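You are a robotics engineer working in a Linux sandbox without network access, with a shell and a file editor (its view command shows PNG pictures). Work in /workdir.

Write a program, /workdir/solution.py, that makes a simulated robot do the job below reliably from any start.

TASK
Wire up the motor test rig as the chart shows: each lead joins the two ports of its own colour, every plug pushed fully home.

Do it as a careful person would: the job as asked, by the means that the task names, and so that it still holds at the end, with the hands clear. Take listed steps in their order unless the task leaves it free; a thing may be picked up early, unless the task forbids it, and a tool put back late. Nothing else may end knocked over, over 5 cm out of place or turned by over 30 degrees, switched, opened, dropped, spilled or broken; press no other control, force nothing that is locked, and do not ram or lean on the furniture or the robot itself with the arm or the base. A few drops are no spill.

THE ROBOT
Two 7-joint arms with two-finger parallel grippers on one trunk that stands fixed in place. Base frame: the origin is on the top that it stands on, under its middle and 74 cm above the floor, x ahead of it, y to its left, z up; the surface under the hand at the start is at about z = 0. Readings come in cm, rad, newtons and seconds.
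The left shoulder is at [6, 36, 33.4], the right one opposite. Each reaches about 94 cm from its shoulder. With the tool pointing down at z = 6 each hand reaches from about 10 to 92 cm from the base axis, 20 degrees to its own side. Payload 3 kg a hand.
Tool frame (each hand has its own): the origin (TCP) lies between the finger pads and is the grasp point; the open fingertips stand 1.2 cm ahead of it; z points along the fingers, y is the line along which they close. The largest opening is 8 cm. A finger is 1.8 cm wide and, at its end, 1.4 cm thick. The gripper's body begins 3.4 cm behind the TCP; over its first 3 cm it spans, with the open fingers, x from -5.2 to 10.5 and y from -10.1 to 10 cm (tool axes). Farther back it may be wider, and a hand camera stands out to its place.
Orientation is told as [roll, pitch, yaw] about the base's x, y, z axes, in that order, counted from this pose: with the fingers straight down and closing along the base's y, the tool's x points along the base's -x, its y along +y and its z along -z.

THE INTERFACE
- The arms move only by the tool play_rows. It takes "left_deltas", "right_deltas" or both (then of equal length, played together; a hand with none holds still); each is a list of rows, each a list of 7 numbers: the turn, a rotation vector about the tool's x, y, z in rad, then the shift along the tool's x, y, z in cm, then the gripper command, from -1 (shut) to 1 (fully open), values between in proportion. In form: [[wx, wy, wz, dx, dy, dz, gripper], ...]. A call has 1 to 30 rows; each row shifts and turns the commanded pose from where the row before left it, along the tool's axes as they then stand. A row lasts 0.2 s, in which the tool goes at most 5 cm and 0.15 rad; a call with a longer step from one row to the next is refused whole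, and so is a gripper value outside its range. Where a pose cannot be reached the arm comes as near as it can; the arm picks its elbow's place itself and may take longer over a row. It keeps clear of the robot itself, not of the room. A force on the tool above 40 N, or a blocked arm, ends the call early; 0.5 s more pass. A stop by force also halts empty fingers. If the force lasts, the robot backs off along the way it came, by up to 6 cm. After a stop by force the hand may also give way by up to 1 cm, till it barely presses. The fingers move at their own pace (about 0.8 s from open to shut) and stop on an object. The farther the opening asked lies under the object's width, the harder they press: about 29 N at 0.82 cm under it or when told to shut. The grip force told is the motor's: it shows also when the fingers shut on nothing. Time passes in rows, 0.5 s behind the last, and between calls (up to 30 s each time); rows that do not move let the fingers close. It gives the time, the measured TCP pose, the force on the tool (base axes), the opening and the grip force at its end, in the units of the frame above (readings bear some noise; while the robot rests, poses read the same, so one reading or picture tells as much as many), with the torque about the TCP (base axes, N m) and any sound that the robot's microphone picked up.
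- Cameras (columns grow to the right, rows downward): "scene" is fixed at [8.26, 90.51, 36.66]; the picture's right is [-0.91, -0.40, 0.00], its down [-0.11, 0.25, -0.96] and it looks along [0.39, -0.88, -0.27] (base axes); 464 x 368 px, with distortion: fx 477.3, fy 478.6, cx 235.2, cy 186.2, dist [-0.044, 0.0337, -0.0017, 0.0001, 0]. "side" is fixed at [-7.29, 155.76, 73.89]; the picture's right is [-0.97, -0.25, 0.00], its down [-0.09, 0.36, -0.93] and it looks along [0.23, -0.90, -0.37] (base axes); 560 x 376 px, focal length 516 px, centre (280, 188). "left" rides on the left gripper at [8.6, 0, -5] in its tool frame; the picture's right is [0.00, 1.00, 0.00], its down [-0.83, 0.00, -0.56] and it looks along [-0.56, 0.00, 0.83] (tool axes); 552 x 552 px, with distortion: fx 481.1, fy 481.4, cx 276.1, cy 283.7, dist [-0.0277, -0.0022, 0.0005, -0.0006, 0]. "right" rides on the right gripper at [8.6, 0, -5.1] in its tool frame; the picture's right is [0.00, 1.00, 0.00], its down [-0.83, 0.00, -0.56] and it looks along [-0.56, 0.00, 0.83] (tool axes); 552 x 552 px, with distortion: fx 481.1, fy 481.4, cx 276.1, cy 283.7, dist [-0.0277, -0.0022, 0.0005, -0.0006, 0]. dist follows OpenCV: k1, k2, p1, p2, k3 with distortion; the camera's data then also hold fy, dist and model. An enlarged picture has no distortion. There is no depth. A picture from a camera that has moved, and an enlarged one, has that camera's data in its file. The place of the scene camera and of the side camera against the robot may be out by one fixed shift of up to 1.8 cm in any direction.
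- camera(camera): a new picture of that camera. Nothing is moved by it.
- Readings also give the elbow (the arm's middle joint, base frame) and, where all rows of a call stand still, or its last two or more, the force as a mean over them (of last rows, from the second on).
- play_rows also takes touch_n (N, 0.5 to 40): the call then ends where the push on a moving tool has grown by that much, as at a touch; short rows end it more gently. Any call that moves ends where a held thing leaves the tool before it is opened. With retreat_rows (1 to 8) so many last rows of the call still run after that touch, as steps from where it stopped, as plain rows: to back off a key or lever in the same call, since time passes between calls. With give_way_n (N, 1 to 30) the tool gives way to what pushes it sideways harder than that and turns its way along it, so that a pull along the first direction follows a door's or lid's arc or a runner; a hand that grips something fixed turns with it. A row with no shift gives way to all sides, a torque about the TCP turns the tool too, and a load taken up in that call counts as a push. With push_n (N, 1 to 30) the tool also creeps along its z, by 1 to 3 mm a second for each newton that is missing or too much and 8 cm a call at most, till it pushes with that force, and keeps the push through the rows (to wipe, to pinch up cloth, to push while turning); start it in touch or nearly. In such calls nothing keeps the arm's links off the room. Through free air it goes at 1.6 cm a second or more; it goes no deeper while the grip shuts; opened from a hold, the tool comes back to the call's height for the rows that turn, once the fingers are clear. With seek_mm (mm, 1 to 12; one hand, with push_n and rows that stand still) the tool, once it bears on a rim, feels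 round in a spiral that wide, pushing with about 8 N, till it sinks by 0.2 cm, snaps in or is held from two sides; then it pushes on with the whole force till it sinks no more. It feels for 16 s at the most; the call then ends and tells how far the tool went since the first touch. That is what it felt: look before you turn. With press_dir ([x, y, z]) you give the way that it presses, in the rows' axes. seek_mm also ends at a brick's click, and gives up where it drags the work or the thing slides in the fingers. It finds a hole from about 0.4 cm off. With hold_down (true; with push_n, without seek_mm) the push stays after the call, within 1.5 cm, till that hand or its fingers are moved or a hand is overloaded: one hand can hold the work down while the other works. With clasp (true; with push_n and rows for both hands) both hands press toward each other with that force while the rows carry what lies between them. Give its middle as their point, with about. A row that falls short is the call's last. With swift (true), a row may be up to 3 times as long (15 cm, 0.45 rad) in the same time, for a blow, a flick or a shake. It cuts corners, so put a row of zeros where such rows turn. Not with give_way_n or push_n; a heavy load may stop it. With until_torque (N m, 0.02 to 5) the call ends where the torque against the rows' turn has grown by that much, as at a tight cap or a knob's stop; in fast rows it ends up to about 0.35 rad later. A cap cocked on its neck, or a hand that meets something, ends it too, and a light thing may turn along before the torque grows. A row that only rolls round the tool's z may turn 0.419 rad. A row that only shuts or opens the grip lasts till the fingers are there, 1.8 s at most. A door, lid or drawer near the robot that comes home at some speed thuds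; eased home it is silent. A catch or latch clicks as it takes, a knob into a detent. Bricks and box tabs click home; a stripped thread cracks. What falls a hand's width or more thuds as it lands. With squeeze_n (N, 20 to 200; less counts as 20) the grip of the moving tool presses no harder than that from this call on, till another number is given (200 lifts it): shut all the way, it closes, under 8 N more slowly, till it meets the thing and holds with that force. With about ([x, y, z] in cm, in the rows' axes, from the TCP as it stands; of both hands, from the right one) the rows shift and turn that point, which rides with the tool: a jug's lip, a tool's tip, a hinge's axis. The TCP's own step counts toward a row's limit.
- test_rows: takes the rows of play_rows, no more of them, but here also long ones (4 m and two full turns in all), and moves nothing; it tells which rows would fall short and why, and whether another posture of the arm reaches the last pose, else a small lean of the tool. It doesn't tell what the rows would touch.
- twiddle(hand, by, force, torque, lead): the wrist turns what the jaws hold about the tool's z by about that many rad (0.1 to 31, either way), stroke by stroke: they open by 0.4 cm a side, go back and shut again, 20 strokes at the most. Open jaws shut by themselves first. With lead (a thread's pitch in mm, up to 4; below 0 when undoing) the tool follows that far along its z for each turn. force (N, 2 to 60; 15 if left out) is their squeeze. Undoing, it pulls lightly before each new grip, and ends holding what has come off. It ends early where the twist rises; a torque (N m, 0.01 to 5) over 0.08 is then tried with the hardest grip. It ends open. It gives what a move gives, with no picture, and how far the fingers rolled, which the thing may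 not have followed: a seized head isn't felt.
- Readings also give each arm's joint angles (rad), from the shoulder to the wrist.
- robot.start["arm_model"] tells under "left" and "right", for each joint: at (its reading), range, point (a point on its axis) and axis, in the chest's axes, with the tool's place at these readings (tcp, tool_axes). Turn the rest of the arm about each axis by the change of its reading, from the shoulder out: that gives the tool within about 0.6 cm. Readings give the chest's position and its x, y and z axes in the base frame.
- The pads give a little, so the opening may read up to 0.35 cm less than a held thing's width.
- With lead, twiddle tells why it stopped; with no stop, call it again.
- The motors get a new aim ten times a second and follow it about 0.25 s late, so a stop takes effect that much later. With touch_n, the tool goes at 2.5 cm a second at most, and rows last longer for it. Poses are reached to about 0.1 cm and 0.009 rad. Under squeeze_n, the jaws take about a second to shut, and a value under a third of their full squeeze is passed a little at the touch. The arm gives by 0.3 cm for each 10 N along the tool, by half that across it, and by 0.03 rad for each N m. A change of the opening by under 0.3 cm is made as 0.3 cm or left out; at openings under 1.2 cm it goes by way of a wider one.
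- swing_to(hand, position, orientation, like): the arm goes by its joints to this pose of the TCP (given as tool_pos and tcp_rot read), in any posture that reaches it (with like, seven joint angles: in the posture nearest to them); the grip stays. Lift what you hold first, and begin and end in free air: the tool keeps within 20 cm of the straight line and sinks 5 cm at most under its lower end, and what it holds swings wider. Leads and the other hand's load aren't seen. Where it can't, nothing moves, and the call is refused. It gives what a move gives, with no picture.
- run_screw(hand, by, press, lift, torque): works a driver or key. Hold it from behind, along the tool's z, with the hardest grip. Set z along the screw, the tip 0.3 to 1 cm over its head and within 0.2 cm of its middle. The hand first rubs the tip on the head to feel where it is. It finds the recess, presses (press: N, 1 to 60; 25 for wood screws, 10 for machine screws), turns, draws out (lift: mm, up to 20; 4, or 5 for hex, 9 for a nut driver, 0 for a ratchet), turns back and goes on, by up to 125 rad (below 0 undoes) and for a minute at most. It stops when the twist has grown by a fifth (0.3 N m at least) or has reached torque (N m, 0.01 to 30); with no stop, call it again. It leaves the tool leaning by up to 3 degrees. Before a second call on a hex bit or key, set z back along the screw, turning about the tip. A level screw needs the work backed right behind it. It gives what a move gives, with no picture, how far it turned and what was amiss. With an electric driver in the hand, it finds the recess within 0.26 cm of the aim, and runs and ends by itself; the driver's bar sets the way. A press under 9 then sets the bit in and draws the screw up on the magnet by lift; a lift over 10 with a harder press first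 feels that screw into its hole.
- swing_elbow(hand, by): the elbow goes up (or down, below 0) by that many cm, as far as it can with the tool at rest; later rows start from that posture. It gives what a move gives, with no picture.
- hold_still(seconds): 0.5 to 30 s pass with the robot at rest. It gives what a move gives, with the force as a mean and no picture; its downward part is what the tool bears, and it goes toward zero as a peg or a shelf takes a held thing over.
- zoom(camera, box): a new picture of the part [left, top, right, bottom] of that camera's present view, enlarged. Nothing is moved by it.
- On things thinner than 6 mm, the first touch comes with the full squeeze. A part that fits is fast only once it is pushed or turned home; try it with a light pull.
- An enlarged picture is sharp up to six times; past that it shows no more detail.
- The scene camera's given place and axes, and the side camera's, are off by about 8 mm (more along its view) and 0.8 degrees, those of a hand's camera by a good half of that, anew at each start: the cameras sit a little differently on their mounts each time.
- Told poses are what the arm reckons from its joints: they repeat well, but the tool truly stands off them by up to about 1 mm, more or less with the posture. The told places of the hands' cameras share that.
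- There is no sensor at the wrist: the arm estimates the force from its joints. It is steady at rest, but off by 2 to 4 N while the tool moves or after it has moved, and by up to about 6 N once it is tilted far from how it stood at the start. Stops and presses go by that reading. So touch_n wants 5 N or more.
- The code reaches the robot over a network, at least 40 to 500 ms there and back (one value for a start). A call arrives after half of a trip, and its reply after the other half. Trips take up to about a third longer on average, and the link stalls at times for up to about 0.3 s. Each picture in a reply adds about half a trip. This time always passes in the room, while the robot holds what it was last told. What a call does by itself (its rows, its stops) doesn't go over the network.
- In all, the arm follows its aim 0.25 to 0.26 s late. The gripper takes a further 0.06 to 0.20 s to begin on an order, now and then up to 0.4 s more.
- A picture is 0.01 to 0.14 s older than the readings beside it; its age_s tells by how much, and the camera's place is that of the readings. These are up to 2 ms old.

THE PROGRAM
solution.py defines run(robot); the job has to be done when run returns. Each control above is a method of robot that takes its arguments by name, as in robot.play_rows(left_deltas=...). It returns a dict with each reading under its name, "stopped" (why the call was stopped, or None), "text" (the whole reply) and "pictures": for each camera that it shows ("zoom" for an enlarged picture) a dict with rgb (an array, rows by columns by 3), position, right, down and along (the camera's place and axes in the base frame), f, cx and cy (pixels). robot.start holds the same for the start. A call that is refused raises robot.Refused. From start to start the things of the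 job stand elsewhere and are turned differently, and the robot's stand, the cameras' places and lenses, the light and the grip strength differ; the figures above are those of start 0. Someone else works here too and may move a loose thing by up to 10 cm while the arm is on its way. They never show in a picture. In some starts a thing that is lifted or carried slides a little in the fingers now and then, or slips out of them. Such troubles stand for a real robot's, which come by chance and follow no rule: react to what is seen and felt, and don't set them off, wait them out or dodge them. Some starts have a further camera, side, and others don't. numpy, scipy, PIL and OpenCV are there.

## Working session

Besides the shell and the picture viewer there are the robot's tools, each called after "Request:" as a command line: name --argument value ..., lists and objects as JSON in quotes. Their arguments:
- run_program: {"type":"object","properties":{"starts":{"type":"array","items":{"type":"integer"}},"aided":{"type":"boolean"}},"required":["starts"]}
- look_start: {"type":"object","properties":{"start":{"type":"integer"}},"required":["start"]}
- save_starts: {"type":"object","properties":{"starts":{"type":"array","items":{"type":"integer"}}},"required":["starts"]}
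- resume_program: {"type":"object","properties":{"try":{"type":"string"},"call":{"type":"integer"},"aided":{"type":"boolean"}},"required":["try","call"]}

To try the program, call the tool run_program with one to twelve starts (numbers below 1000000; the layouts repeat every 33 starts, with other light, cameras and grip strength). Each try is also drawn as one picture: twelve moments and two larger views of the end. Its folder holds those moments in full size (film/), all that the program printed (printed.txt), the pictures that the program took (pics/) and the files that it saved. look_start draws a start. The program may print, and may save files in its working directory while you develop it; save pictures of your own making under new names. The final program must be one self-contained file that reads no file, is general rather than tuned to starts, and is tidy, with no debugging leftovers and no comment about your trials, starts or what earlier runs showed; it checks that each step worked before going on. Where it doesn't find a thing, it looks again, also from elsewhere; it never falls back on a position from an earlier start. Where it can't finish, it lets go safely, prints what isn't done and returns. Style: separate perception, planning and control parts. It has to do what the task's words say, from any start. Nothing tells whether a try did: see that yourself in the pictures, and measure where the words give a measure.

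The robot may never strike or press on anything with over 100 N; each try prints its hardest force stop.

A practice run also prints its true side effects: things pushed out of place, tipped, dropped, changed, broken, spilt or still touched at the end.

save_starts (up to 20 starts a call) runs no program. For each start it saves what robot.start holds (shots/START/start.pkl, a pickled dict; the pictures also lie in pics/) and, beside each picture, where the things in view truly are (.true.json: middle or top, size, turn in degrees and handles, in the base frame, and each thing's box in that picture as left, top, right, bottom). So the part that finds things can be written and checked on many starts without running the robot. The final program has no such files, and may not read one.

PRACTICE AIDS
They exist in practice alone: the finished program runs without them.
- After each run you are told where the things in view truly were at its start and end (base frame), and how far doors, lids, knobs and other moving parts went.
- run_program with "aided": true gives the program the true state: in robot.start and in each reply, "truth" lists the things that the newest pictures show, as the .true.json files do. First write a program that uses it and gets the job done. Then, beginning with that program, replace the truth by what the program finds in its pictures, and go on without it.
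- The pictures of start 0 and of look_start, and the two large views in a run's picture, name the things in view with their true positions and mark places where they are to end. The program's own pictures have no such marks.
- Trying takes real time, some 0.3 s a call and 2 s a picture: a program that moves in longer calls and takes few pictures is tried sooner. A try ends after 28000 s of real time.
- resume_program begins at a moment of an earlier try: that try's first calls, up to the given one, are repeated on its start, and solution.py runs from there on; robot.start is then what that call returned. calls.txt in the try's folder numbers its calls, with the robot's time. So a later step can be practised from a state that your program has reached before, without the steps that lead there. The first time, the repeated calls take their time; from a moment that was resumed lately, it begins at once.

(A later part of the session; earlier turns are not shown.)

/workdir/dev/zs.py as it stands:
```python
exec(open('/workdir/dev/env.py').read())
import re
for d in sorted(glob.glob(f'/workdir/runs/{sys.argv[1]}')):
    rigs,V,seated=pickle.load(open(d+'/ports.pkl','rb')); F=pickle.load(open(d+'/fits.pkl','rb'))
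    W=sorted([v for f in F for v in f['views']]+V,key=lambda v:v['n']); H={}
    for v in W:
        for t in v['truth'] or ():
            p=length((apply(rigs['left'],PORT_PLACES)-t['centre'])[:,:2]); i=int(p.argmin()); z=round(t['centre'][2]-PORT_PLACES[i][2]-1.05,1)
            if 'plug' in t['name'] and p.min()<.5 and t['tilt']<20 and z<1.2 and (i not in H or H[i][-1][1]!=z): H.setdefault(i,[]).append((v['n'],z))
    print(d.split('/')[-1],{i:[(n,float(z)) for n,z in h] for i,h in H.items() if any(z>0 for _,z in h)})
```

Request:
run_program --starts '[6,15,5,12,20,24,25,27]' --aided true

```text
start 6: the program ran to its end; ended at 2592 s after 1531 calls; force stops 2, the hardest at 40 N; side effects: none; picture: runs/074_start6/film.png
truly, at the start (base frame, cm): red lead middle [39.9, 30.4, 0.3]; red plug middle [34.0, 25.1, 0.6], turned 150.0 degrees; red plug middle [37.8, 22.8, 0.6], turned 150.0 degrees; black lead middle [21.2, 28.3, 0.3]; black plug middle [21.3, 20.3, 0.6], turned -162.0 degrees; black plug middle [25.5, 21.5, 0.6], turned -161.0 degrees; blue lead middle [31.5, -24.9, 0.3]; blue plug middle [28.8, -17.3, 0.6], turned -174.0 degrees; blue plug middle [33.2, -17.1, 0.6], turned -175.0 degrees; yellow lead middle [23.3, -22.3, 0.3]; yellow plug middle [19.9, -15.1, 0.6], turned -169.0 degrees; yellow plug middle [24.3, -14.4, 0.6], turned -169.0 degrees; orange lead middle [6.9, -20.8, 0.3]; orange plug middle [2.9, -13.9, 0.6], turned -164.0 degrees; orange plug middle [7.2, -12.8, 0.6], turned -164.0 degrees; white lead middle [4.4, 17.3, 0.3]
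truly, at the end (base frame, cm): red lead middle [22.2, 9.1, 5.0]; red plug middle [26.2, 6.9, 3.7], turned -27.0 degrees; red plug middle [19.2, 13.1, 4.0], turned 75.0 degrees; black lead middle [24.0, 9.4, 9.0]; black plug middle [29.8, 6.9, 3.7], turned 45.0 degrees; black plug middle [19.2, 15.5, 4.0], turned -19.0 degrees; blue lead middle [34.0, -2.0, 7.3]; blue plug middle [30.5, -5.6, 3.7], turned -59.0 degrees; blue plug middle [30.5, 0.3, 3.7], turned 97.0 degrees; yellow lead middle [22.6, -5.5, 1.8]; yellow plug middle [28.6, -11.8, 1.1], turned 120.0 degrees; yellow plug middle [28.9, 0.0, 3.3], turned 130.0 degrees; orange lead middle [22.5, -3.0, 6.2]; orange plug middle [24.9, 0.3, 3.7], turned 92.0 degrees; orange plug middle [24.9, -5.6, 3.7], turned -180.0 degrees; white lead middle [19.3, 3.9, 10.3]
10 cpu 183 #228 yellow: grasp missed / #277 yellow: NG / #315 yellow: left hand did not get there (out of reach) / #342 yellow: a plug is out of its port again / #376 yellow: there is no way to lay lead down / #413 orange: grasp missed / #460 orange: there is no way to lay lead down / #534 orange: NG / #694 white: NG / #732 white: there is no way to lay lead down / #791 white: NG / #967 red: something is in fingers' way / #1065 red: NG / #1353 yellow: left arm was stopped (stopped (left hand): force on  / #1396 yellow: NG / #1464 yellow: plug sits badly in fingers / #1485 yellow: a plug is out of its port again / #1506 yellow: grasp missed []

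start 15: the program ran to its end; ended at 2335 s after 1383 calls; force stops 1, the hardest at 40 N; side effects: none; picture: runs/074_start15/film.png
truly, at the start (base frame, cm): red lead middle [43.8, 28.8, 0.3]; red plug middle [41.6, 21.1, 0.6], turned -177.0 degrees; red plug middle [46.0, 21.1, 0.6], turned -177.0 degrees; black lead middle [20.4, 23.0, 0.3]; black plug middle [20.0, 15.1, 0.6], turned -165.0 degrees; black plug middle [24.2, 16.1, 0.6], turned -166.0 degrees; blue lead middle [45.7, -24.6, 0.3]; blue plug middle [42.5, -17.3, 0.6], turned -170.0 degrees; blue plug middle [46.9, -16.7, 0.6], turned -171.0 degrees; yellow lead middle [38.4, -26.4, 0.3]; yellow plug middle [32.9, -20.7, 0.6], turned -150.0 degrees; yellow plug middle [36.8, -18.6, 0.6], turned -150.0 degrees; orange lead middle [23.3, -23.7, 0.3]; orange plug middle [19.4, -16.8, 0.6], turned -165.0 degrees; orange plug middle [23.7, -15.7, 0.6], turned -165.0 degrees; white lead middle [20.1, 31.4, 0.3]
truly, at the end (base frame, cm): red lead middle [35.4, 10.1, 5.5]; red plug middle [29.2, 13.1, 4.0], turned -84.0 degrees; red plug middle [36.2, 6.9, 3.7], turned 47.0 degrees; black lead middle [31.2, 21.2, 2.5]; black plug middle [30.8, 25.5, 2.2], turned 111.0 degrees; black plug middle [29.2, 15.5, 4.0], turned -178.0 degrees; blue lead middle [43.6, -1.3, 6.9]; blue plug middle [40.5, -5.6, 3.7], turned -64.0 degrees; blue plug middle [40.5, 0.3, 3.8], turned 134.0 degrees; yellow lead middle [40.4, -0.7, 7.1]; yellow plug middle [37.7, -5.6, 3.7], turned -46.0 degrees; yellow plug middle [37.7, 0.3, 3.7], turned 135.0 degrees; orange lead middle [33.4, -0.9, 5.9]; orange plug middle [34.9, -5.6, 3.7], turned 89.0 degrees; orange plug middle [34.9, 0.3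, 3.7], turned -94.0 degrees; white lead middle [30.6, 6.6, 8.3]
11 cpu 182 #331 orange: plug sits badly in fingers / #460 orange: plug did not snap in / #614 white: right arm was stopped (stopped (right hand): held thi / #907 black: there is no way to lead / #982 black: right hand did not get there (out of reach) / #1110 black: plug sits badly in fingers / #1154 black: something is in fingers' way / #1210 black: something is in fingers' way / #1252 black: something is in fingers' way / #1316 black: plug sits badly in fingers / #1367 black: NG [(0, 0.15), (3, -0.34), (1, 0.16), (4, 0.38), (2, 0.21), (9, -0.18)]

start 5: the program ran to its end; ended at 1699 s after 970 calls; force stops 0; side effects: none; picture: runs/074_start5/film.png
truly, at the start (base frame, cm): red lead middle [40.8, 29.5, 0.3]; red plug middle [40.0, 21.6, 0.6], turned -167.0 degrees; red plug middle [44.4, 22.4, 0.6], turned -167.0 degrees; black lead middle [33.8, 30.1, 0.3]; black plug middle [31.2, 22.5, 0.6], turned 179.0 degrees; black plug middle [35.6, 22.3, 0.6], turned 180.0 degrees; blue lead middle [43.0, -29.9, 0.3]; blue plug middle [39.7, -22.6, 0.6], turned -169.0 degrees; blue plug middle [44.0, -22.0, 0.6], turned -170.0 degrees; yellow lead middle [22.6, -19.9, 0.3]; yellow plug middle [18.4, -12.9, 0.6], turned -174.0 degrees; yellow plug middle [22.8, -12.9, 0.6], turned -177.0 degrees; orange lead middle [20.5, -32.0, 0.3]; orange plug middle [20.1, -24.1, 0.6], turned 170.0 degrees; orange plug middle [24.4, -25.1, 0.6], turned -178.0 degrees; white lead middle [24.6, 18.2, 0.3]
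truly, at the end (base frame, cm): red lead middle [34.8, 4.6, 5.8]; red plug middle [29.2, 8.1, 4.0], turned -61.0 degrees; red plug middle [36.2, 1.9, 3.7], turned -93.0 degrees; black lead middle [35.3, 7.3, 9.5]; black plug middle [39.8, 1.9, 3.7], turned -12.0 degrees; black plug middle [29.2, 10.5, 4.0], turned 120.0 degrees; blue lead middle [38.8, -6.2, 5.2]; blue plug middle [40.5, -10.6, 3.7], turned 1.0 degrees; blue plug middle [40.5, -4.7, 3.7], turned 102.0 degrees; yellow lead middle [36.8, -6.1, 5.6]; yellow plug middle [37.7, -10.6, 4.0], turned -52.0 degrees; yellow plug middle [37.7, -4.7, 3.7], turned -4.0 degrees; orange lead middle [37.3, -8.4, 8.9]; orange plug middle [34.9, -4.7, 3.7], turned -133.0 degrees; orange plug middle [34.9, -10.6, 3.7], turned 151.0 degrees; white lead middle [31.9, 0.6, 6.4]
12 cpu 78 #339 yellow: plug did not snap in / #388 yellow: left hand did not get there (out of reach) [(0, -0.29), (1, -0.39), (4, -0.5), (2, -0.41), (5, -0.44), (9, -0.3), (8, -0.19), (10, -0.14), (7, 0.16), (4, 0.59)]

start 12: the program ran to its end; ended at 1535 s after 900 calls; force stops 0; side effects: none; picture: runs/074_start12/film.png
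truly, at the start (base frame, cm): red lead middle [41.2, 33.6, 0.3]; red plug middle [40.0, 25.7, 0.6], turned -171.0 degrees; red plug middle [44.3, 26.3, 0.6], turned -171.0 degrees; black lead middle [35.8, 28.8, 0.3]; black plug middle [31.4, 22.1, 0.6], turned 165.0 degrees; black plug middle [35.6, 20.8, 0.6], turned 165.0 degrees; blue lead middle [40.9, -24.8, 0.3]; yellow lead middle [32.5, -26.0, 0.3]; yellow plug middle [31.3, -18.1, 0.6], turned 175.0 degrees; yellow plug middle [35.6, -18.6, 0.6], turned 175.0 degrees; orange lead middle [19.7, -16.9, 0.3]; orange plug middle [19.5, -9.0, 0.6], turned 167.0 degrees; orange plug middle [23.7, -10.1, 0.6], turned 167.0 degrees; white lead middle [14.8, 18.1, 0.3]; white plug middle [15.3, 10.4, 0.6], turned -176.0 degrees; wiring chart middle [58.5, 2.8, 13.3], turned -94.0 degrees
truly, at the end (base frame, cm): red lead middle [32.1, 10.0, 10.0]; red plug middle [29.2, 13.1, 4.0], turned -86.0 degrees; red plug middle [36.2, 6.9, 3.7], turned -166.0 degrees; black lead middle [35.0, 12.5, 10.3]; black plug middle [29.2, 15.5, 4.0], turned 165.0 degrees; black plug middle [39.8, 6.9, 3.7], turned 129.0 degrees; blue lead middle [43.6, -1.7, 9.1]; blue plug middle [40.5, -5.6, 3.7], turned -56.0 degrees; blue plug middle [40.5, 0.3, 3.7], turned 180.0 degrees; yellow lead middle [39.3, -0.7, 6.4]; yellow plug middle [37.7, -5.6, 3.7], turned -30.0 degrees; yellow plug middle [37.7, 0.3, 3.7], turned 91.0 degrees; orange lead middle [38.3, -2.4, 8.6]; orange plug middle [34.9, -5.6, 3.7], turned -75.0 degrees; orange plug middle [34.9, 0.3, 3.7], turned 122.0 degrees; white lead middle [29.9, -0.2, 8.1]
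12 cpu 78 #691 red: a plug is out of its port again / #717 red: NG [(0, -0.17), (3, -0.2), (1, -0.14), (4, -0.21), (5, -0.15), (7, -0.16), (11, -0.38)]

start 20: the program ran to its end; ended at 1377 s after 816 calls; force stops 0; side effects: none; picture: runs/074_start20/film.png
truly, at the start (base frame, cm): red lead middle [36.6, 33.6, 0.3]; red plug middle [35.7, 25.7, 0.6], turned -168.0 degrees; red plug middle [40.1, 26.4, 0.6], turned -168.0 degrees; black lead middle [29.5, 32.1, 0.3]; black plug middle [27.0, 24.5, 0.6], turned 179.0 degrees; black plug middle [31.4, 24.3, 0.6], turned 180.0 degrees; blue lead middle [39.1, -28.6, 0.3]; blue plug middle [35.6, -21.4, 0.6], turned -168.0 degrees; blue plug middle [40.0, -20.6, 0.6], turned -169.0 degrees; yellow lead middle [26.9, -27.9, 0.3]; yellow plug middle [27.4, -20.0, 0.6], turned 162.0 degrees; yellow plug middle [31.5, -21.4, 0.6], turned 162.0 degrees; orange lead middle [8.9, -18.3, 0.3]; orange plug middle [9.4, -10.4, 0.6], turned 162.0 degrees; orange plug middle [13.5, -11.8, 0.6], turned 162.0 degrees; white lead middle [19.3, 32.7, 0.3]
truly, at the end (base frame, cm): red lead middle [25.7, 8.6, 8.3]; red plug middle [24.2, 13.1, 4.0], turned -144.0 degrees; red plug middle [31.2, 6.9, 3.7], turned -179.0 degrees; black lead middle [30.0, 12.2, 9.8]; black plug middle [34.8, 7.0, 3.7], turned 15.0 degrees; black plug middle [24.2, 15.5, 4.0], turned 148.0 degrees; blue lead middle [38.6, -2.9, 8.7]; blue plug middle [35.5, 0.3, 3.7], turned 179.0 degrees; blue plug middle [35.5, -5.6, 3.7], turned 120.0 degrees; yellow lead middle [35.4, -1.2, 7.6]; yellow plug middle [32.7, -5.6, 3.7], turned -46.0 degrees; yellow plug middle [32.7, 0.3, 3.7], turned 90.0 degrees; orange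 lead middle [27.0, -1.2, 7.7]; orange plug middle [29.9, 0.3, 3.7], turned -32.0 degrees; orange plug middle [29.9, -5.6, 3.7], turned -163.0 degrees; white lead middle [25.5, 5.7, 7.3]
12 cpu 84 #513 white: NG [(3, -0.52), (1, 0.13), (4, -0.23), (5, -0.41), (8, -0.26), (6, -0.58)]

start 24: the program ran to its end; ended at 1611 s after 950 calls; force stops 2, the hardest at 42 N; side effects: none; picture: runs/074_start24/film.png
truly, at the start (base frame, cm): red lead middle [47.4, 33.0, 0.3]; red plug middle [42.1, 27.2, 0.6], turned 66.0 degrees; red plug middle [46.1, 25.2, 0.6], turned 155.0 degrees; black lead middle [41.1, 28.3, 0.3]; black plug middle [35.7, 22.4, 0.6], turned 155.0 degrees; black plug middle [39.6, 20.4, 0.6], turned 156.0 degrees; blue lead middle [44.7, -24.3, 0.3]; blue plug middle [40.2, -17.7, 0.6], turned -159.0 degrees; blue plug middle [44.3, -16.3, 0.6], turned -160.0 degrees; yellow lead middle [30.4, -25.0, 0.3]; yellow plug middle [30.1, -17.0, 0.6], turned 168.0 degrees; yellow plug middle [34.4, -18.0, 0.6], turned 168.0 degrees; orange lead middle [11.3, -18.2, 0.3]; orange plug middle [11.6, -10.2, 0.6], turned 164.0 degrees; orange plug middle [15.8, -11.6, 0.6], turned 164.0 degrees; white lead middle [20.8, 30.9, 0.3]
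truly, at the end (base frame, cm): red lead middle [34.6, 12.0, 6.4]; red plug middle [36.2, 6.9, 3.7], turned -176.0 degrees; red plug middle [29.2, 13.1, 4.0], turned -47.0 degrees; black lead middle [33.8, 10.8, 10.1]; black plug middle [29.2, 15.5, 4.0], turned 163.0 degrees; black plug middle [39.8, 6.9, 3.7], turned -136.0 degrees; blue lead middle [43.4, -1.2, 9.0]; blue plug middle [40.5, -5.6, 3.7], turned -31.0 degrees; blue plug middle [40.5, 0.3, 3.7], turned -180.0 degrees; yellow lead middle [40.5, -1.5, 9.1]; yellow plug middle [37.7, -5.6, 3.7], turned 0.0 degrees; yellow plug middle [37.7, 0.3, 3.7], turned 172.0 degrees; orange lead middle [37.5, -2.5, 8.4]; orange plug middle [34.9, 0.3, 3.7], turned -149.0 degrees; orange plug middle [34.9, -5.6, 3.7], turned 180.0 degrees; white lead middle [30.8, 0.3, 8.4]
12 cpu 89 #635 red: left hand did not get there (stopped in row 2 (left han / #663 red: a plug is out of its port again / #752 red: NG [(4, 0.13), (8, -0.13)]

start 25: the program ran to its end; ended at 1569 s after 941 calls; force stops 0; side effects: none; picture: runs/074_start25/film.png
truly, at the start (base frame, cm): red lead middle [41.6, 27.8, 0.3]; red plug middle [40.6, 19.9, 0.6], turned -169.0 degrees; red plug middle [45.0, 20.6, 0.6], turned -169.0 degrees; black lead middle [34.3, 28.4, 0.3]; black plug middle [31.2, 21.1, 0.6], turned 174.0 degrees; black plug middle [35.6, 20.5, 0.6], turned 175.0 degrees; blue lead middle [44.3, -34.4, 0.3]; blue plug middle [39.5, -28.0, 0.6], turned -157.0 degrees; blue plug middle [43.7, -26.5, 0.6], turned -158.0 degrees; yellow lead middle [33.1, -30.1, 0.3]; yellow plug middle [30.2, -22.7, 0.6], turned -173.0 degrees; yellow plug middle [34.6, -22.3, 0.6], turned -173.0 degrees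; orange lead middle [20.2, -23.2, 0.3]; orange plug middle [19.9, -15.2, 0.6], turned 168.0 degrees; orange plug middle [24.2, -16.2, 0.6], turned 168.0 degrees; white lead middle [15.9, 19.5, 0.3]
truly, at the end (base frame, cm): red lead middle [34.9, 5.7, 5.8]; red plug middle [29.2, 8.1, 4.0], turned -104.0 degrees; red plug middle [36.2, 1.9, 3.7], turned -45.0 degrees; black lead middle [36.1, 7.5, 8.1]; black plug middle [39.8, 1.9, 3.8], turned -44.0 degrees; black plug middle [29.2, 10.5, 4.0], turned 58.0 degrees; blue lead middle [43.8, -6.6, 8.8]; blue plug middle [40.5, -10.6, 3.7], turned -90.0 degrees; blue plug middle [40.5, -4.7, 3.7], turned 134.0 degrees; yellow lead middle [35.1, -8.5, 5.1]; yellow plug middle [37.7, -10.6, 3.7], turned 45.0 degrees; yellow plug middle [37.7, -4.7, 3.7], turned 89.0 degrees; orange lead middle [33.7, -8.7, 5.1]; orange plug middle [34.9, -10.6, 3.7], turned 3.0 degrees; orange plug middle [34.9, -4.7, 3.7], turned 78.0 degrees; white lead middle [30.0, 0.5, 6.2]
12 cpu 80 #493 white: left hand did not get there (out of reach) [(0, 0.15), (3, -0.25), (1, 0.13), (4, 0.18), (2, 0.37)]

start 27: the program ran to its end; ended at 1684 s after 966 calls; force stops 1, the hardest at 40 N; side effects: none; picture: runs/074_start27/film.png
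truly, at the start (base frame, cm): red lead middle [39.4, 31.8, 0.3]; red plug middle [40.6, 23.9, 0.6], turned -149.0 degrees; red plug middle [44.6, 25.9, 0.6], turned -157.0 degrees; black lead middle [37.2, 33.8, 0.4]; black plug middle [31.6, 28.0, 0.6], turned -39.0 degrees; black plug middle [35.6, 26.0, 0.6], turned -3.0 degrees; blue lead middle [39.2, -23.3, 0.5]; blue plug middle [39.3, -15.6, 0.6], turned 161.0 degrees; blue plug middle [43.7, -16.4, 0.6], turned 161.0 degrees; yellow lead middle [34.4, -27.2, 0.4]; yellow plug middle [30.5, -20.1, 0.6], turned -160.0 degrees; yellow plug middle [34.1, -19.6, 0.6], turned 112.0 degrees; orange lead middle [24.4, -10.4, 0.5]; orange plug middle [18.7, -4.9, 0.6], turned -145.0 degrees; orange plug middle [22.5, -2.7, 0.6], turned -147.0 degrees; white lead middle [21.9, 22.2, 0.3]
truly, at the end (base frame, cm): red lead middle [31.7, 7.8, 7.0]; red plug middle [29.2, 13.1, 4.0], turned -104.0 degrees; red plug middle [36.2, 6.9, 3.7], turned -90.0 degrees; black lead middle [33.1, 9.2, 8.9]; black plug middle [29.2, 15.5, 4.0], turned 164.0 degrees; black plug middle [39.8, 6.9, 3.7], turned 135.0 degrees; blue lead middle [43.9, -1.8, 8.3]; blue plug middle [40.5, -5.6, 3.7], turned -45.0 degrees; blue plug middle [40.5, 0.3, 3.7], turned -179.0 degrees; yellow lead middle [40.5, -1.5, 6.0]; yellow plug middle [37.7, -5.6, 3.7], turned -45.0 degrees; yellow plug middle [37.7, 0.3, 3.7], turned 176.0 degrees; orange lead middle [33.9, -0.6, 5.0]; orange plug middle [34.9, -5.6, 3.8], turned 1.0 degrees; orange plug middle [34.9, 0.3, 3.9], turned 92.0 degrees; white lead middle [29.0, 4.5, 8.0]
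12 cpu 81 #242 yellow: grasp missed / #777 red: NG [(4, 0.22), (5, -0.43)]
```

```bash
cd /workdir && python3 dev/zs.py '074*' | cut -c1-220; grep -B9 "HEIGHT" runs/074_start5/log.txt | cut -c1-190 | head -60
```

```text
074_start12 {}
074_start15 {3: [(162, 0.1)]}
074_start20 {}
074_start24 {}
074_start25 {6: [(923, 0.1)]}
074_start27 {2: [(373, 0.0), (400, 0.1)], 5: [(439, 0.2)]}
074_start5 {1: [(226, 0.0), (403, 0.3)]}
074_start6 {}
   #91 t154 play r [ 40.65 -10.6    5.82] [  0  -1 150] w 1.05 F [-0.  1. 23.] {'push_n': 24, 'give_way_n': 2}  heard: snap
   #92 t154 play r [ 40.63 -10.59   5.83] [  0  -1 150] w 1.05 F [4. 3. 4.]   
   #93 t156 play r [ 40.46 -10.72   5.73] [  0  -1 150] w 1.74 F [0. 2. 2.]   
   #94 t158 play r [ 40.45 -10.73   7.66] [  0  -1 150] w 1.74 F [2. 1. 0.]   
> push_on_shoulder right blue 0 . cpu 12
   #95 t158 play r [ 40.62 -10.56   7.1 ] [  0   0 150] w 1.74 F [-1. -0.  2.]   
   #96 t160 play r [ 40.62 -10.58   7.1 ] [  0   0 150] w 0.66 F [-1. -0.  2.]   
   #97 t161 play r [ 40.69 -10.61   6.87] [  0   0 150] w 0.72 F [-0.  0.  8.] {'push_n': 12}  
   #98 t162 play r [ 40.61 -10.63   6.27] [  0   0 150] w 1.17 F [-1. -0.  5.] {'push_n': 20}  
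   HEIGHT 0 -0.29 w 2.97 1.17
--
   #148 t252 play r [40.58 -4.73  5.07] [  0   1 -30] w 1.02 F [-1.  1. 25.] {'push_n': 25}  heard: snap
   #149 t253 play r [40.57 -4.72  5.08] [  0   1 -30] w 1.02 F [3. 3. 8.]   
   #150 t254 play r [40.57 -4.73  5.08] [  0   1 -30] w 1.74 F [1. 1. 2.]   
   #151 t256 play r [40.45 -5.05  6.77] [  0   1 -30] w 1.74 F [ 2. -0.  0.]   
> push_on_shoulder right blue 3 . cpu 16
   #152 t257 play r [40.55 -4.63  6.98] [  0   0 -30] w 1.74 F [ 1. -1.  1.]   
   #153 t258 play r [40.54 -4.65  6.97] [  0   0 -30] w 0.69 F [ 0. -1.  1.]   
   #154 t259 play r [40.6  -4.61  6.81] [  0   0 -30] w 0.75 F [-2. -2.  9.] {'push_n': 12}  
   #155 t261 play r [40.62 -4.61  6.66] [  0   0 -30] w 0.72 F [-1. -4. 17.] {'push_n': 20}  
   HEIGHT 3 0.1 w 3.0 0.72
--
   #207 t361 play r [ 37.75 -10.49   5.58] [   1    3 -165] w 1.02 F [ 1.  0. 26.] {'push_n': 24, 'give_way_n': 2}  heard: snap
   #208 t362 play r [ 37.73 -10.49   5.59] [   1    3 -165] w 1.02 F [6. 4. 3.]   
   #209 t363 play r [ 37.73 -10.49   5.59] [   1    3 -165] w 1.71 F [1. 2. 3.]   
   #210 t365 play r [ 37.5  -10.59   7.63] [   1    2 -166] w 1.71 F [2. 1. 1.]   
> push_on_shoulder right yellow 1 . cpu 20
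   #211 t366 play r [ 37.8  -10.69   6.98] [   0    0 -166] w 1.71 F [1. 1. 2.]   
   #212 t367 play r [ 37.8  -10.67   6.98] [   0    0 -166] w 0.66 F [1. 2. 2.]   
   #213 t368 play r [ 37.85 -10.64   6.88] [   0    1 -166] w 0.69 F [0. 1. 9.] {'push_n': 12}  
   #214 t370 play r [ 37.81 -10.63   6.17] [   0    0 -165] w 1.02 F [3. 3. 0.] {'push_n': 20}  
   HEIGHT 1 -0.39 w 3.0 1.02
--
   #451 t796 play r [37.57 -4.68  5.22] [ 0 -2 -1] w 1.02 F [ 1.  2. 26.] {'push_n': 25}  heard: snap
   #452 t796 play r [37.54 -4.68  5.23] [ 0 -2 -1] w 1.02 F [6. 4. 5.]   
   #453 t798 play r [37.53 -4.67  5.25] [ 0 -2 -1] w 1.71 F [-0.  3.  2.]   
   #454 t799 play r [37.24 -4.81  6.99] [-1 -2 -1] w 1.71 F [2. 2. 1.]   
> push_on_shoulder right yellow 4 . cpu 34
   #455 t800 play r [37.75 -4.72  7.06] [ 0  0 -1] w 1.71 F [-1. -0.  2.]   
   #456 t801 play r [37.76 -4.71  7.08] [ 0  0 -1] w 0.63 F [-1. -0.  2.]   
   #457 t802 play r [37.84 -4.66  6.9 ] [ 0  0 -1] w 0.69 F [ 0. -1.  8.] {'push_n': 12}  
   #458 t804 play r [37.74 -4.71  6.06] [ 0  0 -1] w 1.11 F [ 2. -0.  1.] {'push_n': 20}  
   HEIGHT 4 -0.5 w 3.0 1.11
--
   #510 t897 play r [ 34.86 -10.58   5.9 ] [  1  -3 -15] w 1.02 F [ 2.  2. 22.] {'push_n': 24, 'give_way_n': 2}  heard: snap
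   #511 t898 play r [ 34.83 -10.58   5.9 ] [  0  -3 -15] w 1.02 F [2. 6. 7.]   
   #512 t900 play r [ 34.82 -10.59   5.92] [  1  -3 -15] w 1.74 F [1. 4. 2.]   
   #513 t901 play r [ 34.63 -10.69   7.74] [  0  -3 -15] w 1.74 F [1. 1. 1.]   
> push_on_shoulder right orange 2 . cpu 39
   #514 t902 play r [ 34.95 -10.64   7.  ] [  0   0 -15] w 1.74 F [1. 2. 2.]   
   #515 t904 play r [ 34.96 -10.62   7.02] [  0   0 -15] w 0.66 F [1. 2. 2.]   
   #516 t905 play r [ 34.98 -10.62   6.91] [  0   0 -15] w 0.72 F [0. 2. 8.] {'push_n': 12}  
   #517 t906 play r [ 34.91 -10.65   6.15] [  0   0 -15] w 1.05 F [2. 2. 1.] {'push_n': 20}  
   HEIGHT 2 -0.41 w 3.03 1.05
--
> twist_home left cpu 43
   #565 t984 play l [35.05 -4.77  5.14] [ 0 -3 -1] w 1.02 F [-3.  3. 26.] {'push_n': 24, 'give_way_n': 2}  heard: snap
   #566 t985 play l [35.   -4.72  5.14] [-1 -4 -1] w 1.02 F [ 0. -5.  5.]   
   #567 t986 play l [35.   -4.72  5.16] [-1 -4 -1] w 1.74 F [-2. -0.  3.]   
   #568 t988 play l [34.72 -4.49  6.95] [ 0 -3 -1] w 1.74 F [ 0. -1. -0.]   
```

```bash
cd /workdir && grep -B6 "HEIGHT" runs/073_start4/log.txt | cut -c1-150 | head -32; diff dev/bak/src_073/h1_hands.py src/h1_hands.py; diff dev/bak/src_073/i_job.py src/i_job.py | grep -A12 -B3 shoulder | head -40; for r in 073_start{1,3,4,9,13,14} 074_start{5,12,20,24,25,27}; do echo $r $(grep HEIGHT runs/$r/log.txt | awk '{printf "%s:%s ", $2,$3}') n20=$(grep -c "push_n': 20}" runs/$r/log.txt); done
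```

```text
   #93 t168 play r [40.75 -5.34  4.6 ] [   0   -3 -136] w 1.65 F [-1.  0. -0.]   
   #94 t169 play r [40.53 -5.46  6.3 ] [   0   -4 -135] w 1.65 F [-0.  1. -1.]   
> push_on_shoulder right blue 0 . cpu 16
   #95 t170 play r [40.49 -5.65  7.13] [   0    0 -135] w 1.65 F [-2.  0. -3.]   
   #96 t171 play r [40.44 -5.67  7.02] [   0    0 -135] w 0.72 F [ 0. -0. -1.]   
   #97 t173 play r [40.54 -5.61  6.59] [   0    0 -135] w 0.8 F [-2.  2. 11.] {'push_n': 12}  
   HEIGHT 0 0.02 w 3.02 0.8
--
   #144 t250 play l [40.57  0.36  5.03] [ 0 -2  1] w 1.75 F [ 0. -2.  2.]   
   #145 t251 play l [40.29  0.49  6.82] [ 0 -2  1] w 1.75 F [ 0. -0. -1.]   
> push_on_shoulder left blue 3 . cpu 21
   #146 t252 play l [40.56  0.27  7.05] [0 0 1] w 1.75 F [-0. -1.  0.]   
   #147 t253 play l [40.6   0.28  7.04] [0 0 1] w 0.7 F [-1.  0.  0.]   
   #148 t254 play l [40.63  0.21  6.65] [0 0 1] w 0.74 F [-0.  1.  9.] {'push_n': 12}  
   HEIGHT 3 0.09 w 0.74 3.02
--
   #202 t359 play r [37.63 -5.45  5.27] [   1   -1 -136] w 1.69 F [-2.  5.  1.]   
   #203 t360 play r [37.56 -5.53  7.14] [   1   -2 -136] w 1.73 F [-1.  0. -3.]   
> push_on_shoulder right yellow 1 . cpu 27
   #204 t361 play r [37.68 -5.65  7.03] [   0    0 -136] w 1.73 F [-1.  3. -1.]   
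   #205 t362 play r [37.68 -5.65  7.03] [   0    0 -136] w 0.67 F [-1.  3. -1.]   
   #206 t364 play r [37.73 -5.54  6.67] [   0    0 -136] w 0.74 F [-3.  1. 10.] {'push_n': 12}  
   HEIGHT 1 0.1 w 3.02 0.74
--
   #253 t447 play l [37.51  0.28  5.06] [ 1 -5  1] w 1.75 F [ 0. -0.  2.]   
   #254 t448 play l [37.2   0.49  6.78] [ 1 -4  1] w 1.75 F [ 1.  0. -1.]   
> push_on_shoulder left yellow 4 . cpu 31
   #255 t449 play l [37.71  0.17  7.08] [0 0 1] w 1.75 F [ 1. -0. -1.]   
   #256 t450 play l [37.73  0.18  7.1 ] [0 0 1] w 0.68 F [ 1.  1. -1.]   
   #257 t452 play l [37.8   0.17  6.56] [ 0 -1  1] w 0.82 F [ 1.  4. 12.] {'push_n': 12}  
   HEIGHT 4 0.0 w 0.82 3.02
--
57,59c57,58
<         legs = [straight(a, b, step) for a, b in zip([self.pose(hand), *corners], corners)]
<         stopped, goal = self.play(hand, np.concatenate(legs)), corners[-1]
<         if stopped or length((self.pose(hand) - goal)[:3, 3]) > 0.6 or angle_between(self.pose(hand), goal) > 0.06:
---
>         stopped = self.play(hand, chained([self.pose(hand), *corners], step))
>         if stopped or not self.is_at(hand, corners[-1]):
61a61,63
>     def is_at(self, hand, pose):
>         return length((self.pose(hand) - pose)[:3, 3]) < 0.6 and angle_between(self.pose(hand), pose) < 0.06
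> 
89a92,99
>     def is_caught(self, hand):
>         """Whether what the hand holds resists small moves to both sides."""
>         across, forces = self.pose(hand)[:3, 1], []
>         for by in (0.3, -0.6, 0.3):
>             self.shift(hand, by * across, 0.15)
>             forces.append(self.force(hand) @ across)
>         return forces[1] - forces[0] > 12
> 
101c111,112
<         """Go to the posture by the joints; where the robot declines that, lead the tool along the same way."""
---
>         """Go to the posture by the joints; where the robot declines that, lead the tool along the same way.
>         Tells whether the arm came to about that posture."""
107c118
<             self.trace(hand, poses[1:], 3)
---
>             self.play(hand, chained([self.pose(hand), *poses[1:]], 3))
109a121
>         return self.is_at(hand, poses[-1]) and np.abs(self.joints(hand) - joints).max() < 0.3
073_start1 0:-0.11 3:0.12 1:0.09 4:0.06 1:0.1 2:-0.1 5:0.04 9:0.21 8:-0.13 10:0.11 7:0.11 11:0.01 11:0.06 6:-0.0 n20=3
073_start3 0:0.09 3:-0.33 1:0.05 4:-0.1 2:0.09 5:-0.21 9:0.09 8:-0.28 10:0.1 7:-0.14 11:-0.27 6:0.15 7:-0.28 n20=5
073_start4 0:0.02 3:0.09 1:0.1 4:0.0 2:-0.16 5:0.06 9:0.04 8:0.05 10:-0.1 7:0.01 11:0.03 6:0.08 n20=0
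073_start9 1:-0.25 4:0.07 2:0.01 5:0.11 9:0.11 8:0.11 10:0.13 7:-0.18 11:0.1 6:0.1 0:0.02 3:0.03 n20=2
073_start13 0:0.14 0:-0.08 3:0.18 1:-0.19 4:0.06 2:-0.17 5:0.11 9:0.03 8:-0.02 10:0.02 7:0.09 11:0.08 6:-0.23 n20=4
073_start14 0:0.08 3:0.11 1:0.06 4:-0.3 2:0.04 5:0.08 9:0.03 8:0.23 10:0.07 7:-0.14 11:-0.2 6:-0.27 n20=4
074_start5 0:-0.29 3:0.1 1:-0.39 4:-0.5 2:-0.41 5:-0.44 9:-0.3 8:-0.19 10:-0.14 7:0.16 11:-0.09 6:-0.05 4:0.59 n20=7
074_start12 0:-0.17 3:-0.2 1:-0.14 4:-0.21 2:0.01 5:-0.15 9:0.01 8:0.07 10:0.0 7:-0.16 7:0.11 11:-0.38 6:-0.06 n20=1
074_start20 0:0.04 3:-0.52 1:0.13 4:-0.23 2:-0.01 5:-0.41 9:0.07 8:-0.26 10:0.02 7:0.02 11:0.09 6:-0.58 n20=3
074_start24 0:0.09 3:-0.07 1:0.01 4:0.13 2:0.1 5:0.01 9:0.05 8:-0.13 10:0.04 10:0.03 7:-0.0 11:0.1 6:0.06 n20=4
074_start25 0:0.15 3:-0.25 1:0.13 4:0.18 2:0.05 5:0.09 9:0.05 8:-0.01 10:0.11 7:0.02 11:-0.0 6:0.03 2:0.37 n20=5
074_start27 0:0.12 3:0.12 1:0.05 4:0.22 2:0.11 5:-0.43 9:0.03 8:0.11 10:0.01 7:0.02 11:0.08 6:-0.01 n20=3
```

```bash
cd /workdir && cat src/d3_plugs.py
```

```text
def lying_poses(middles, yaws, shape, slopes=0.0):
    """Plug poses with the body's middle at these places; the pin points along the yaw."""
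    yaws, slopes = np.broadcast_arrays(yaws, slopes)
    poses = np.tile(np.eye(4), (len(yaws), 1, 1))
    poses[:, :3, :3] = Rotation.from_euler("yz", np.column_stack([-90 * DEG - slopes, yaws + np.pi])).as_matrix()
    poses[:, :3, 3] = middles + shape.middle * poses[:, :3, 2]
    return poses


def plug_scores(view, shape, poses):
    """How much the picture looks like a plug at each pose (1 at best), and how much of it is in view."""
    tips, axes = poses[:, None, :3, 3], poses[:, None, :3, 2]
    across = unit(np.cross(axes, tips - view.place))

    def share(colour, stations, widths, peak=False):
        aside = np.array([side * w for w in widths for side in (-1, 1)])[:, None]
        points = (tips - np.reshape(stations, (-1, 1)) * axes)[:, :, None] + aside * across[:, None]
        seen = view.shows(points)
        values = view.sample(points, view.shares[colour]) * seen
        if peak:
            return values.max(2).mean(1)
        return values.sum((1, 2)) / (seen.sum((1, 2)) + 0.5)

    colour, r = shape.colour, shape.radius
    stations = np.linspace(shape.pin + 0.2, shape.shoulder - 0.15, 5)
    body = share(colour, stations, (0.12, r - 0.17))
    pin = share(shape.pin_colour, np.linspace(0.15, shape.pin - 0.3, 3), (0.1,), peak=True)
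    cable = share(colour, shape.end + np.array([0.1, 0.8, 1.2]), (0.08, 0.3), peak=True)
    flanks = share(colour, stations, (r + 0.22, r + 0.45))
    ends = share(colour, (shape.pin - 0.7, shape.pin - 0.4, shape.neck + 0.15, shape.end), (r,))
    ahead = share(colour, (-0.4, -0.8), (0.08, 0.3), peak=True)
    score = body * (0.62 + 0.2 * pin + 0.18 * cable) - 0.7 * flanks - 0.35 * ends - 0.12 * ahead
    return score, view.shows(tips - stations[:, None] * axes).mean(1)


def polish(score, start, spread, random, rounds=5, count=120):
    """Climb from start to the values that score best, by ever narrower random trials."""
    best = np.array(start, float)
    for narrowing in 0.55 ** np.arange(rounds):
        trials = best + np.vstack([0 * best, random.normal(0, narrowing, (count, len(best))) * spread])
        scores = score(trials)
        best = trials[scores.argmax()]
    return best, scores.max()


def find_plugs(view, shape, room, least=0.5):
    """(score, pose) of the plugs of one colour that lie in view, the best first."""
    points = grid(view.place - 32, view.place + 32, 0.2, 0)
    points[..., 2] = room.floor_height(points) + shape.radius
    share = view.sample(points, view.shares[shape.colour]) * view.shows(points)
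    blobs = cv2.GaussianBlur(share, (0, 0), 1.5) - cv2.GaussianBlur(share, (0, 0), 6)
    ridge = (blobs > 0.25) & (blobs > cv2.dilate(blobs, np.ones((3, 3))) - 0.04)
    middles = points[ridge][np.argsort(-blobs[ridge])]
    middles = middles[room.in_sight(middles, view.place)][:1000]
    yaws = np.arange(0, 360, 15) * DEG
    scores = np.array([plug_scores(view, shape, lying_poses(middles, np.full(len(middles), yaw), shape))[0]
                       for yaw in yaws]).reshape(len(yaws), -1) if len(middles) else np.zeros((1, 1))
    random, found = np.random.default_rng(0), []
    while scores.max() > 0.6 * least and len(found) < 6:
        yaw, index = np.unravel_index(scores.argmax(), scores.shape)
        middle = middles[index]
        scores[:, length(middles - middle) < 1.0] = 0

        def poses(x):
            return lying_poses(middle + x[:, :3], x[:, 3], shape)

        x, score = max((polish(lambda x: np.prod(plug_scores(view, shape, poses(x)), 0),
                               (0, 0, 0, yaws[yaw] + half), (0.2, 0.2, 0, 0.1), random) for half in (0, np.pi)),
                       key=lambda result: result[1])
        found.append((score, poses(x[None])[0]))
    return distinct([(score, pose) for score, pose in found if score > least], shape)


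def distinct(found, shape):
    """The best of each cluster of (score, pose), the best first."""
    kept = []
    for score, pose in sorted(found, key=lambda plug: -plug[0]):
        if all(length(shape.centre(pose) - shape.centre(near)) > 1.1 for _, near in kept):
            kept.append((score, pose))
    return kept


def outline(view, pose, corners, spacing=0.08):
    """Points (in the plug's frame) on the outline of a convex part, with the outline's outward normals."""
    pixels = view.project(apply(pose, corners))
    hull = cv2.convexHull(np.float32(pixels), returnPoints=False)[:, 0]
    hull = np.r_[hull, hull[0]]
    sides = np.diff(pixels[hull], axis=0)
    way = np.r_[0, np.cumsum(length(sides))]
    marks = np.arange(0, way[-1], spacing * view.scale(pose[:3, 3]))
    normals = unit(sides[np.searchsorted(way, marks, "right") - 1, ::-1] * (1, -1))
    return np.column_stack([np.interp(marks, way, corners[hull, i]) for i in range(3)]), normals


def plug_edges(view, shape, pose, bladed):
    """For each of the plug's parts: the points of its outline, their normals, and whether it is the blade."""
    def turned(*rings):
        return np.concatenate([ring(radius, 8 if bladed else 32) - behind * UP for behind, radius in rings])

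    def before(behind, corners):
        points, normals = outline(view, pose, corners)
        return points[-points[:, 2] < behind], normals[-points[:, 2] < behind], False

    face, eye = (shape.pin, shape.radius), apply(inverse(pose), view.place)
    yield before(shape.neck - 0.05, turned(face, (shape.shoulder, shape.radius), (shape.neck, 0.25)))
    if unit(eye)[2] > 0.25:
        yield before(shape.neck, turned(face))
    if not shape.keyed:
        yield before(shape.pin - 0.35, turned((0.05, 0.13), (0.2, 0.2), (shape.pin, 0.2)))
    elif bladed:
        for corners in blade_faces(shape, eye):
            points, normals = outline(view, pose, corners, 0.05)
            to_face = (shape.pin + points[:, 2:]) / (points[:, 2:] - eye[2])
            hidden = length((points + to_face * (eye - points))[:, :2]) < shape.radius + 0.05
            free = ~(hidden & (eye[2] < -shape.pin)) & (points[:, 2] > 0.08 - shape.pin)
            yield points[free], normals[free], True


def blade_faces(shape, eye):
    """The corners of those faces of a blade that are well seen from a place in the plug's frame."""
    signs, middle = np.array(list(itertools.product((-1, 1), repeat=3))), -shape.pin / 2 * UP
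    corners = middle + signs * (BLADE_WIDTH, BLADE_THICKNESS, shape.pin) / 2
    return [corners[signs[:, axis] * facing > 0] for axis, facing in enumerate(unit(eye - middle))
            if abs(facing) > 0.05 and (axis < 2 or facing > 0)]


def edge_strengths(view, pixels, width, from_dark):
    """How clearly the colour changes, or turns lighter, at each of the pixels, which run in rows (0 to 1)."""
    profiles = np.pad(np.log(lookup(view.image, pixels) + 8), ((0, 0), (width, width), (0, 0)), "edge")
    sums = np.cumsum(profiles, 1)
    steps = (sums[:, 2 * width:] + sums[:, :-2 * width] - 2 * sums[:, width:-width]) / (0.55 * width)
    return np.tanh(length(np.maximum(steps, 0) if from_dark else steps))


def edge_terms(view, shape, pose, reach, freedoms):
    """For points on the plug's outline: how a small move of the plug shifts them outward, their normals,
    and how far out the picture has the edge (cm; NaN where it has none)."""
    scale, offsets, rows = view.scale(shape.centre(pose)), np.linspace(-1, 1, 41) * (reach + 0.06), []
    spacing = offsets[1] - offsets[0]
    for points, normals, is_blade in plug_edges(view, shape, pose, freedoms == 6):
        shown = view.shows(apply(pose, points))
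        points, normals = points[shown], normals[shown]
        pixels = view.project(apply(pose, points))
        steps = edge_strengths(view, pixels[:, None] + normals[:, None] * offsets[:, None] * scale,
                               max(int((0.07 if freedoms == 6 else 0.11) / spacing), 3), is_blade)
        at = np.clip((steps - 0.2 * np.abs(offsets) / reach).argmax(1), 1, len(offsets) - 2)
        before, peak, after = (np.take_along_axis(steps, at[:, None] + d, 1)[:, 0] for d in (-1, 0, 1))
        fraction = np.clip((before - after) / np.minimum(2 * (before + after - 2 * peak), -1e-6), -0.5, 0.5)
        found = np.where(peak > 0.35, offsets[at] + (fraction + 0.5) * spacing, np.nan)
        moves = [view.project(apply(pose @ shape.nudge(0.01 * axis), points)) - pixels for axis in np.eye(freedoms)]
        rows.append(((np.array(moves) * normals).sum(-1).T / (0.01 * scale), normals, found))
    return [np.concatenate(column) for column in zip(*rows)]


def fit_outline(views, doubts, shape, guess, spread, first=0.0, reaches=(0.45, 0.35, 0.22, 0.15, 0.12)):
    """Lay the plug's outline on the pictures. doubts tells by how much each view may be shifted (cm), and
    spread by how much the guess may be off (as in PlugShape.nudge; a sixth value brings in the blade).
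    Gives the pose and, for each view, by how much the outline's points miss their edges."""
    count = len(spread)
    values = np.r_[first + np.zeros(count), np.zeros(3 * len(views))]
    spread = np.r_[spread, np.ravel([(doubt, doubt, 0.03) for doubt in doubts])]
    for reach in reaches:
        terms, misses, pose = [], [], guess @ shape.nudge(values[:count])
        for view, at in zip(views, itertools.count(count, 3)):
            slide = values[at:at + 2] @ view.pose[:3, :2].T
            moves, normals, found = edge_terms(view, shape, shifted(pose, slide), reach, count)
            terms.append(np.pad(moves, ((0, 0), (0, 3 * len(views)))))
            terms[-1][:, at:at + 3] = np.column_stack([normals, np.ones(len(normals))])
            misses.append(found - values[at + 2])
        valid = np.isfinite(np.concatenate(misses))
        all_terms, all_misses = np.concatenate(terms)[valid], np.concatenate(misses)[valid]
        change = np.zeros(len(values))
        for noise in reach * np.array([1, 0.5, 0.3, 0.2, 0.15]):
            weights = 1 / (0.05 ** 2 * (1 + ((all_misses - all_terms @ change) / noise) ** 2))
            change = np.linalg.solve(all_terms.T * weights @ all_terms + np.diag(spread ** -2.0),
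                                     all_terms.T * weights @ all_misses - values / spread ** 2)
        values += change
    misses = [np.nan_to_num(miss - term @ change, nan=1) for term, miss in zip(terms, misses)]
    return guess @ shape.nudge(values[:count]), misses


def fit_plug(*arguments):
    """Like fit_outline, but gives for each view the share of the outline that fits."""
    pose, misses = fit_outline(*arguments)
    return pose, [np.sum(np.abs(miss) < 0.045) / (len(miss) + 10) for miss in misses]


def fit_blade(views, doubts, shape, guess, spread):
    """The pose of a plug with a blade, whose roll may be any, and the share of its outline that fits."""
    def fitted(start, *steps):
        mix = (inverse(start) @ guess)[:3, :3] ** 2
        turned = np.sqrt(np.r_[mix @ np.square(spread[:3]), mix[:2, :2] @ np.square(spread[3:]), 0.05])
        pose, misses = fit_outline(views, doubts, shape, start, turned, *steps)
        hits = np.exp(-(np.concatenate(misses) / 0.025) ** 2)
        return -np.sum(hits - 0.2), pose, hits.mean()

    _, rough, _ = ranked(fitted(guess @ turn("z", roll)) for roll in np.arange(-90, 90, 15) * DEG)[0]
    return ranked(fitted(rough @ turn("z", roll), 0.0, (0.08, 0.06, 0.04))
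                  for roll in np.arange(-45, 46, 5) * DEG)[0][1:]


def squared(hold):
    """The hold turned about the plug's axis till the plug's y lies along the tool's."""
    return hold @ turn("z", np.arctan2(-hold[1, 0], hold[1, 1]))


def track_plug(view, doubt, shape, hold, spread):
    """Like fit_plug in one view, for a held plug, which may have slid; all is in the tool's frame."""
    guess = squared(hold)

    def score(trials):
        poses = np.array([guess @ shape.nudge(values) for values in trials])
        return plug_scores(view, shape, poses)[0] - 0.01 * ((trials / spread) ** 2).sum(1)

    rough, _ = polish(score, np.zeros(5), np.array(spread), np.random.default_rng(0), count=250)
    near, far = (fit_plug([view], [doubt], shape, guess, spread, first) for first in (0.0, rough))
    pose, (fit,) = far if far[1][0] > near[1][0] + 0.1 else near
    return pose @ inverse(guess) @ hold, fit


def track_blade(views, shape, hold):
    """Like fit_blade, for a held plug; of the two rolls that look alike, it keeps to the hold's."""
    seen, fit = fit_blade(views, [0.02] * len(views), shape, squared(hold), (0.25, 0.15, 0.25, 0.03, 0.15))
    return seen @ turn("z", np.pi * (seen[:3, 0] @ hold[:3, 0] < 0)), fit


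def locate_resting_plug(views, shape, guess, room):
    """A plug's pose from a view from above and others from the side, and the share of its outline
    that fits. Unless they show otherwise, it lies flat."""
    middle, yaw = shape.centre(guess), np.arctan2(guess[1, 2], guess[0, 2])
    ray, doubts = views[0].place - middle, [1e-3] + [0.05] * (len(views) - 1)
    rises, slopes = grid((-0.6, -48 * DEG), (3.5, 49 * DEG), (0.15, 6 * DEG), 0).reshape(-1, 3).T[:2]
    options = []
    for pointing in (yaw, yaw + np.pi):
        poses = lying_poses(middle + rises[:, None] * ray / ray[2], pointing, shape, slopes)
        scores = sum(plug_scores(view, shape, poses)[0] for view in views) - 0.05 * (np.abs(rises) + np.abs(slopes))
        free, fits = fit_plug(views, doubts, shape, poses[scores.argmax()], (0.3, 0.3, 0.4, 0.15, 0.15))
        centre = shape.centre(free)
        rest = room.floor_height(centre) + shape.radius
        level = lying_poses((*centre[:2], rest), [np.arctan2(free[1, 2], free[0, 2])], shape)[0]
        level, level_fits = fit_plug(views, doubts, shape, level, (0.04, 0.4, 0.4, 0.1, 0.02))
        raised = (abs(free[2, 2]) > 0.08 or centre[2] > rest + 0.2) and sum(fits) > sum(level_fits) + 0.08
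        pose, fits = (free, fits) if raised else (level, level_fits)
        likeness = sum(plug_scores(view, shape, pose[None])[0][0] for view in views)
        options.append((sum(fits) + likeness, pose, np.mean(fits)))
    return max(options, key=lambda option: option[0])[1:]


def resting_roll(views, shape, plug):
    """By how much a lying plug has to be turned about its axis to have its blade as the views show it."""
    seen, _ = fit_blade(views, [1e-3] + [0.05] * (len(views) - 1), shape, plug, (0.05, 0.05, 0.05, 0.02, 0.02))
    return np.arctan2(seen[:3, 0] @ plug[:3, 1], seen[:3, 0] @ plug[:3, 0])


def standing_plug(views, rig, port, shape):
    """How high over its seat a plug stands in the port, and the share of its outline that fits;
    that is 0 where a view shows the open hole."""
    if max(hole_contrast(view, rig, port, shape.keyed) for view in views) > 0.65:
        return 0.0, 0.0
    seat = seated_pose(rig, port, shape)
    pose, fits = max((fit_plug(views, [0.03] * len(views), shape, shifted(seat, rise * UP),
                               (0.05, 0.05, 0.3, 0.03, 0.03), 0.0, (0.2, 0.12, 0.1)) for rise in (0, 0.5, 1)),
                     key=lambda result: sum(result[1]))
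    return (pose - seat)[2, 3], np.mean(fits) + 1e-3
```

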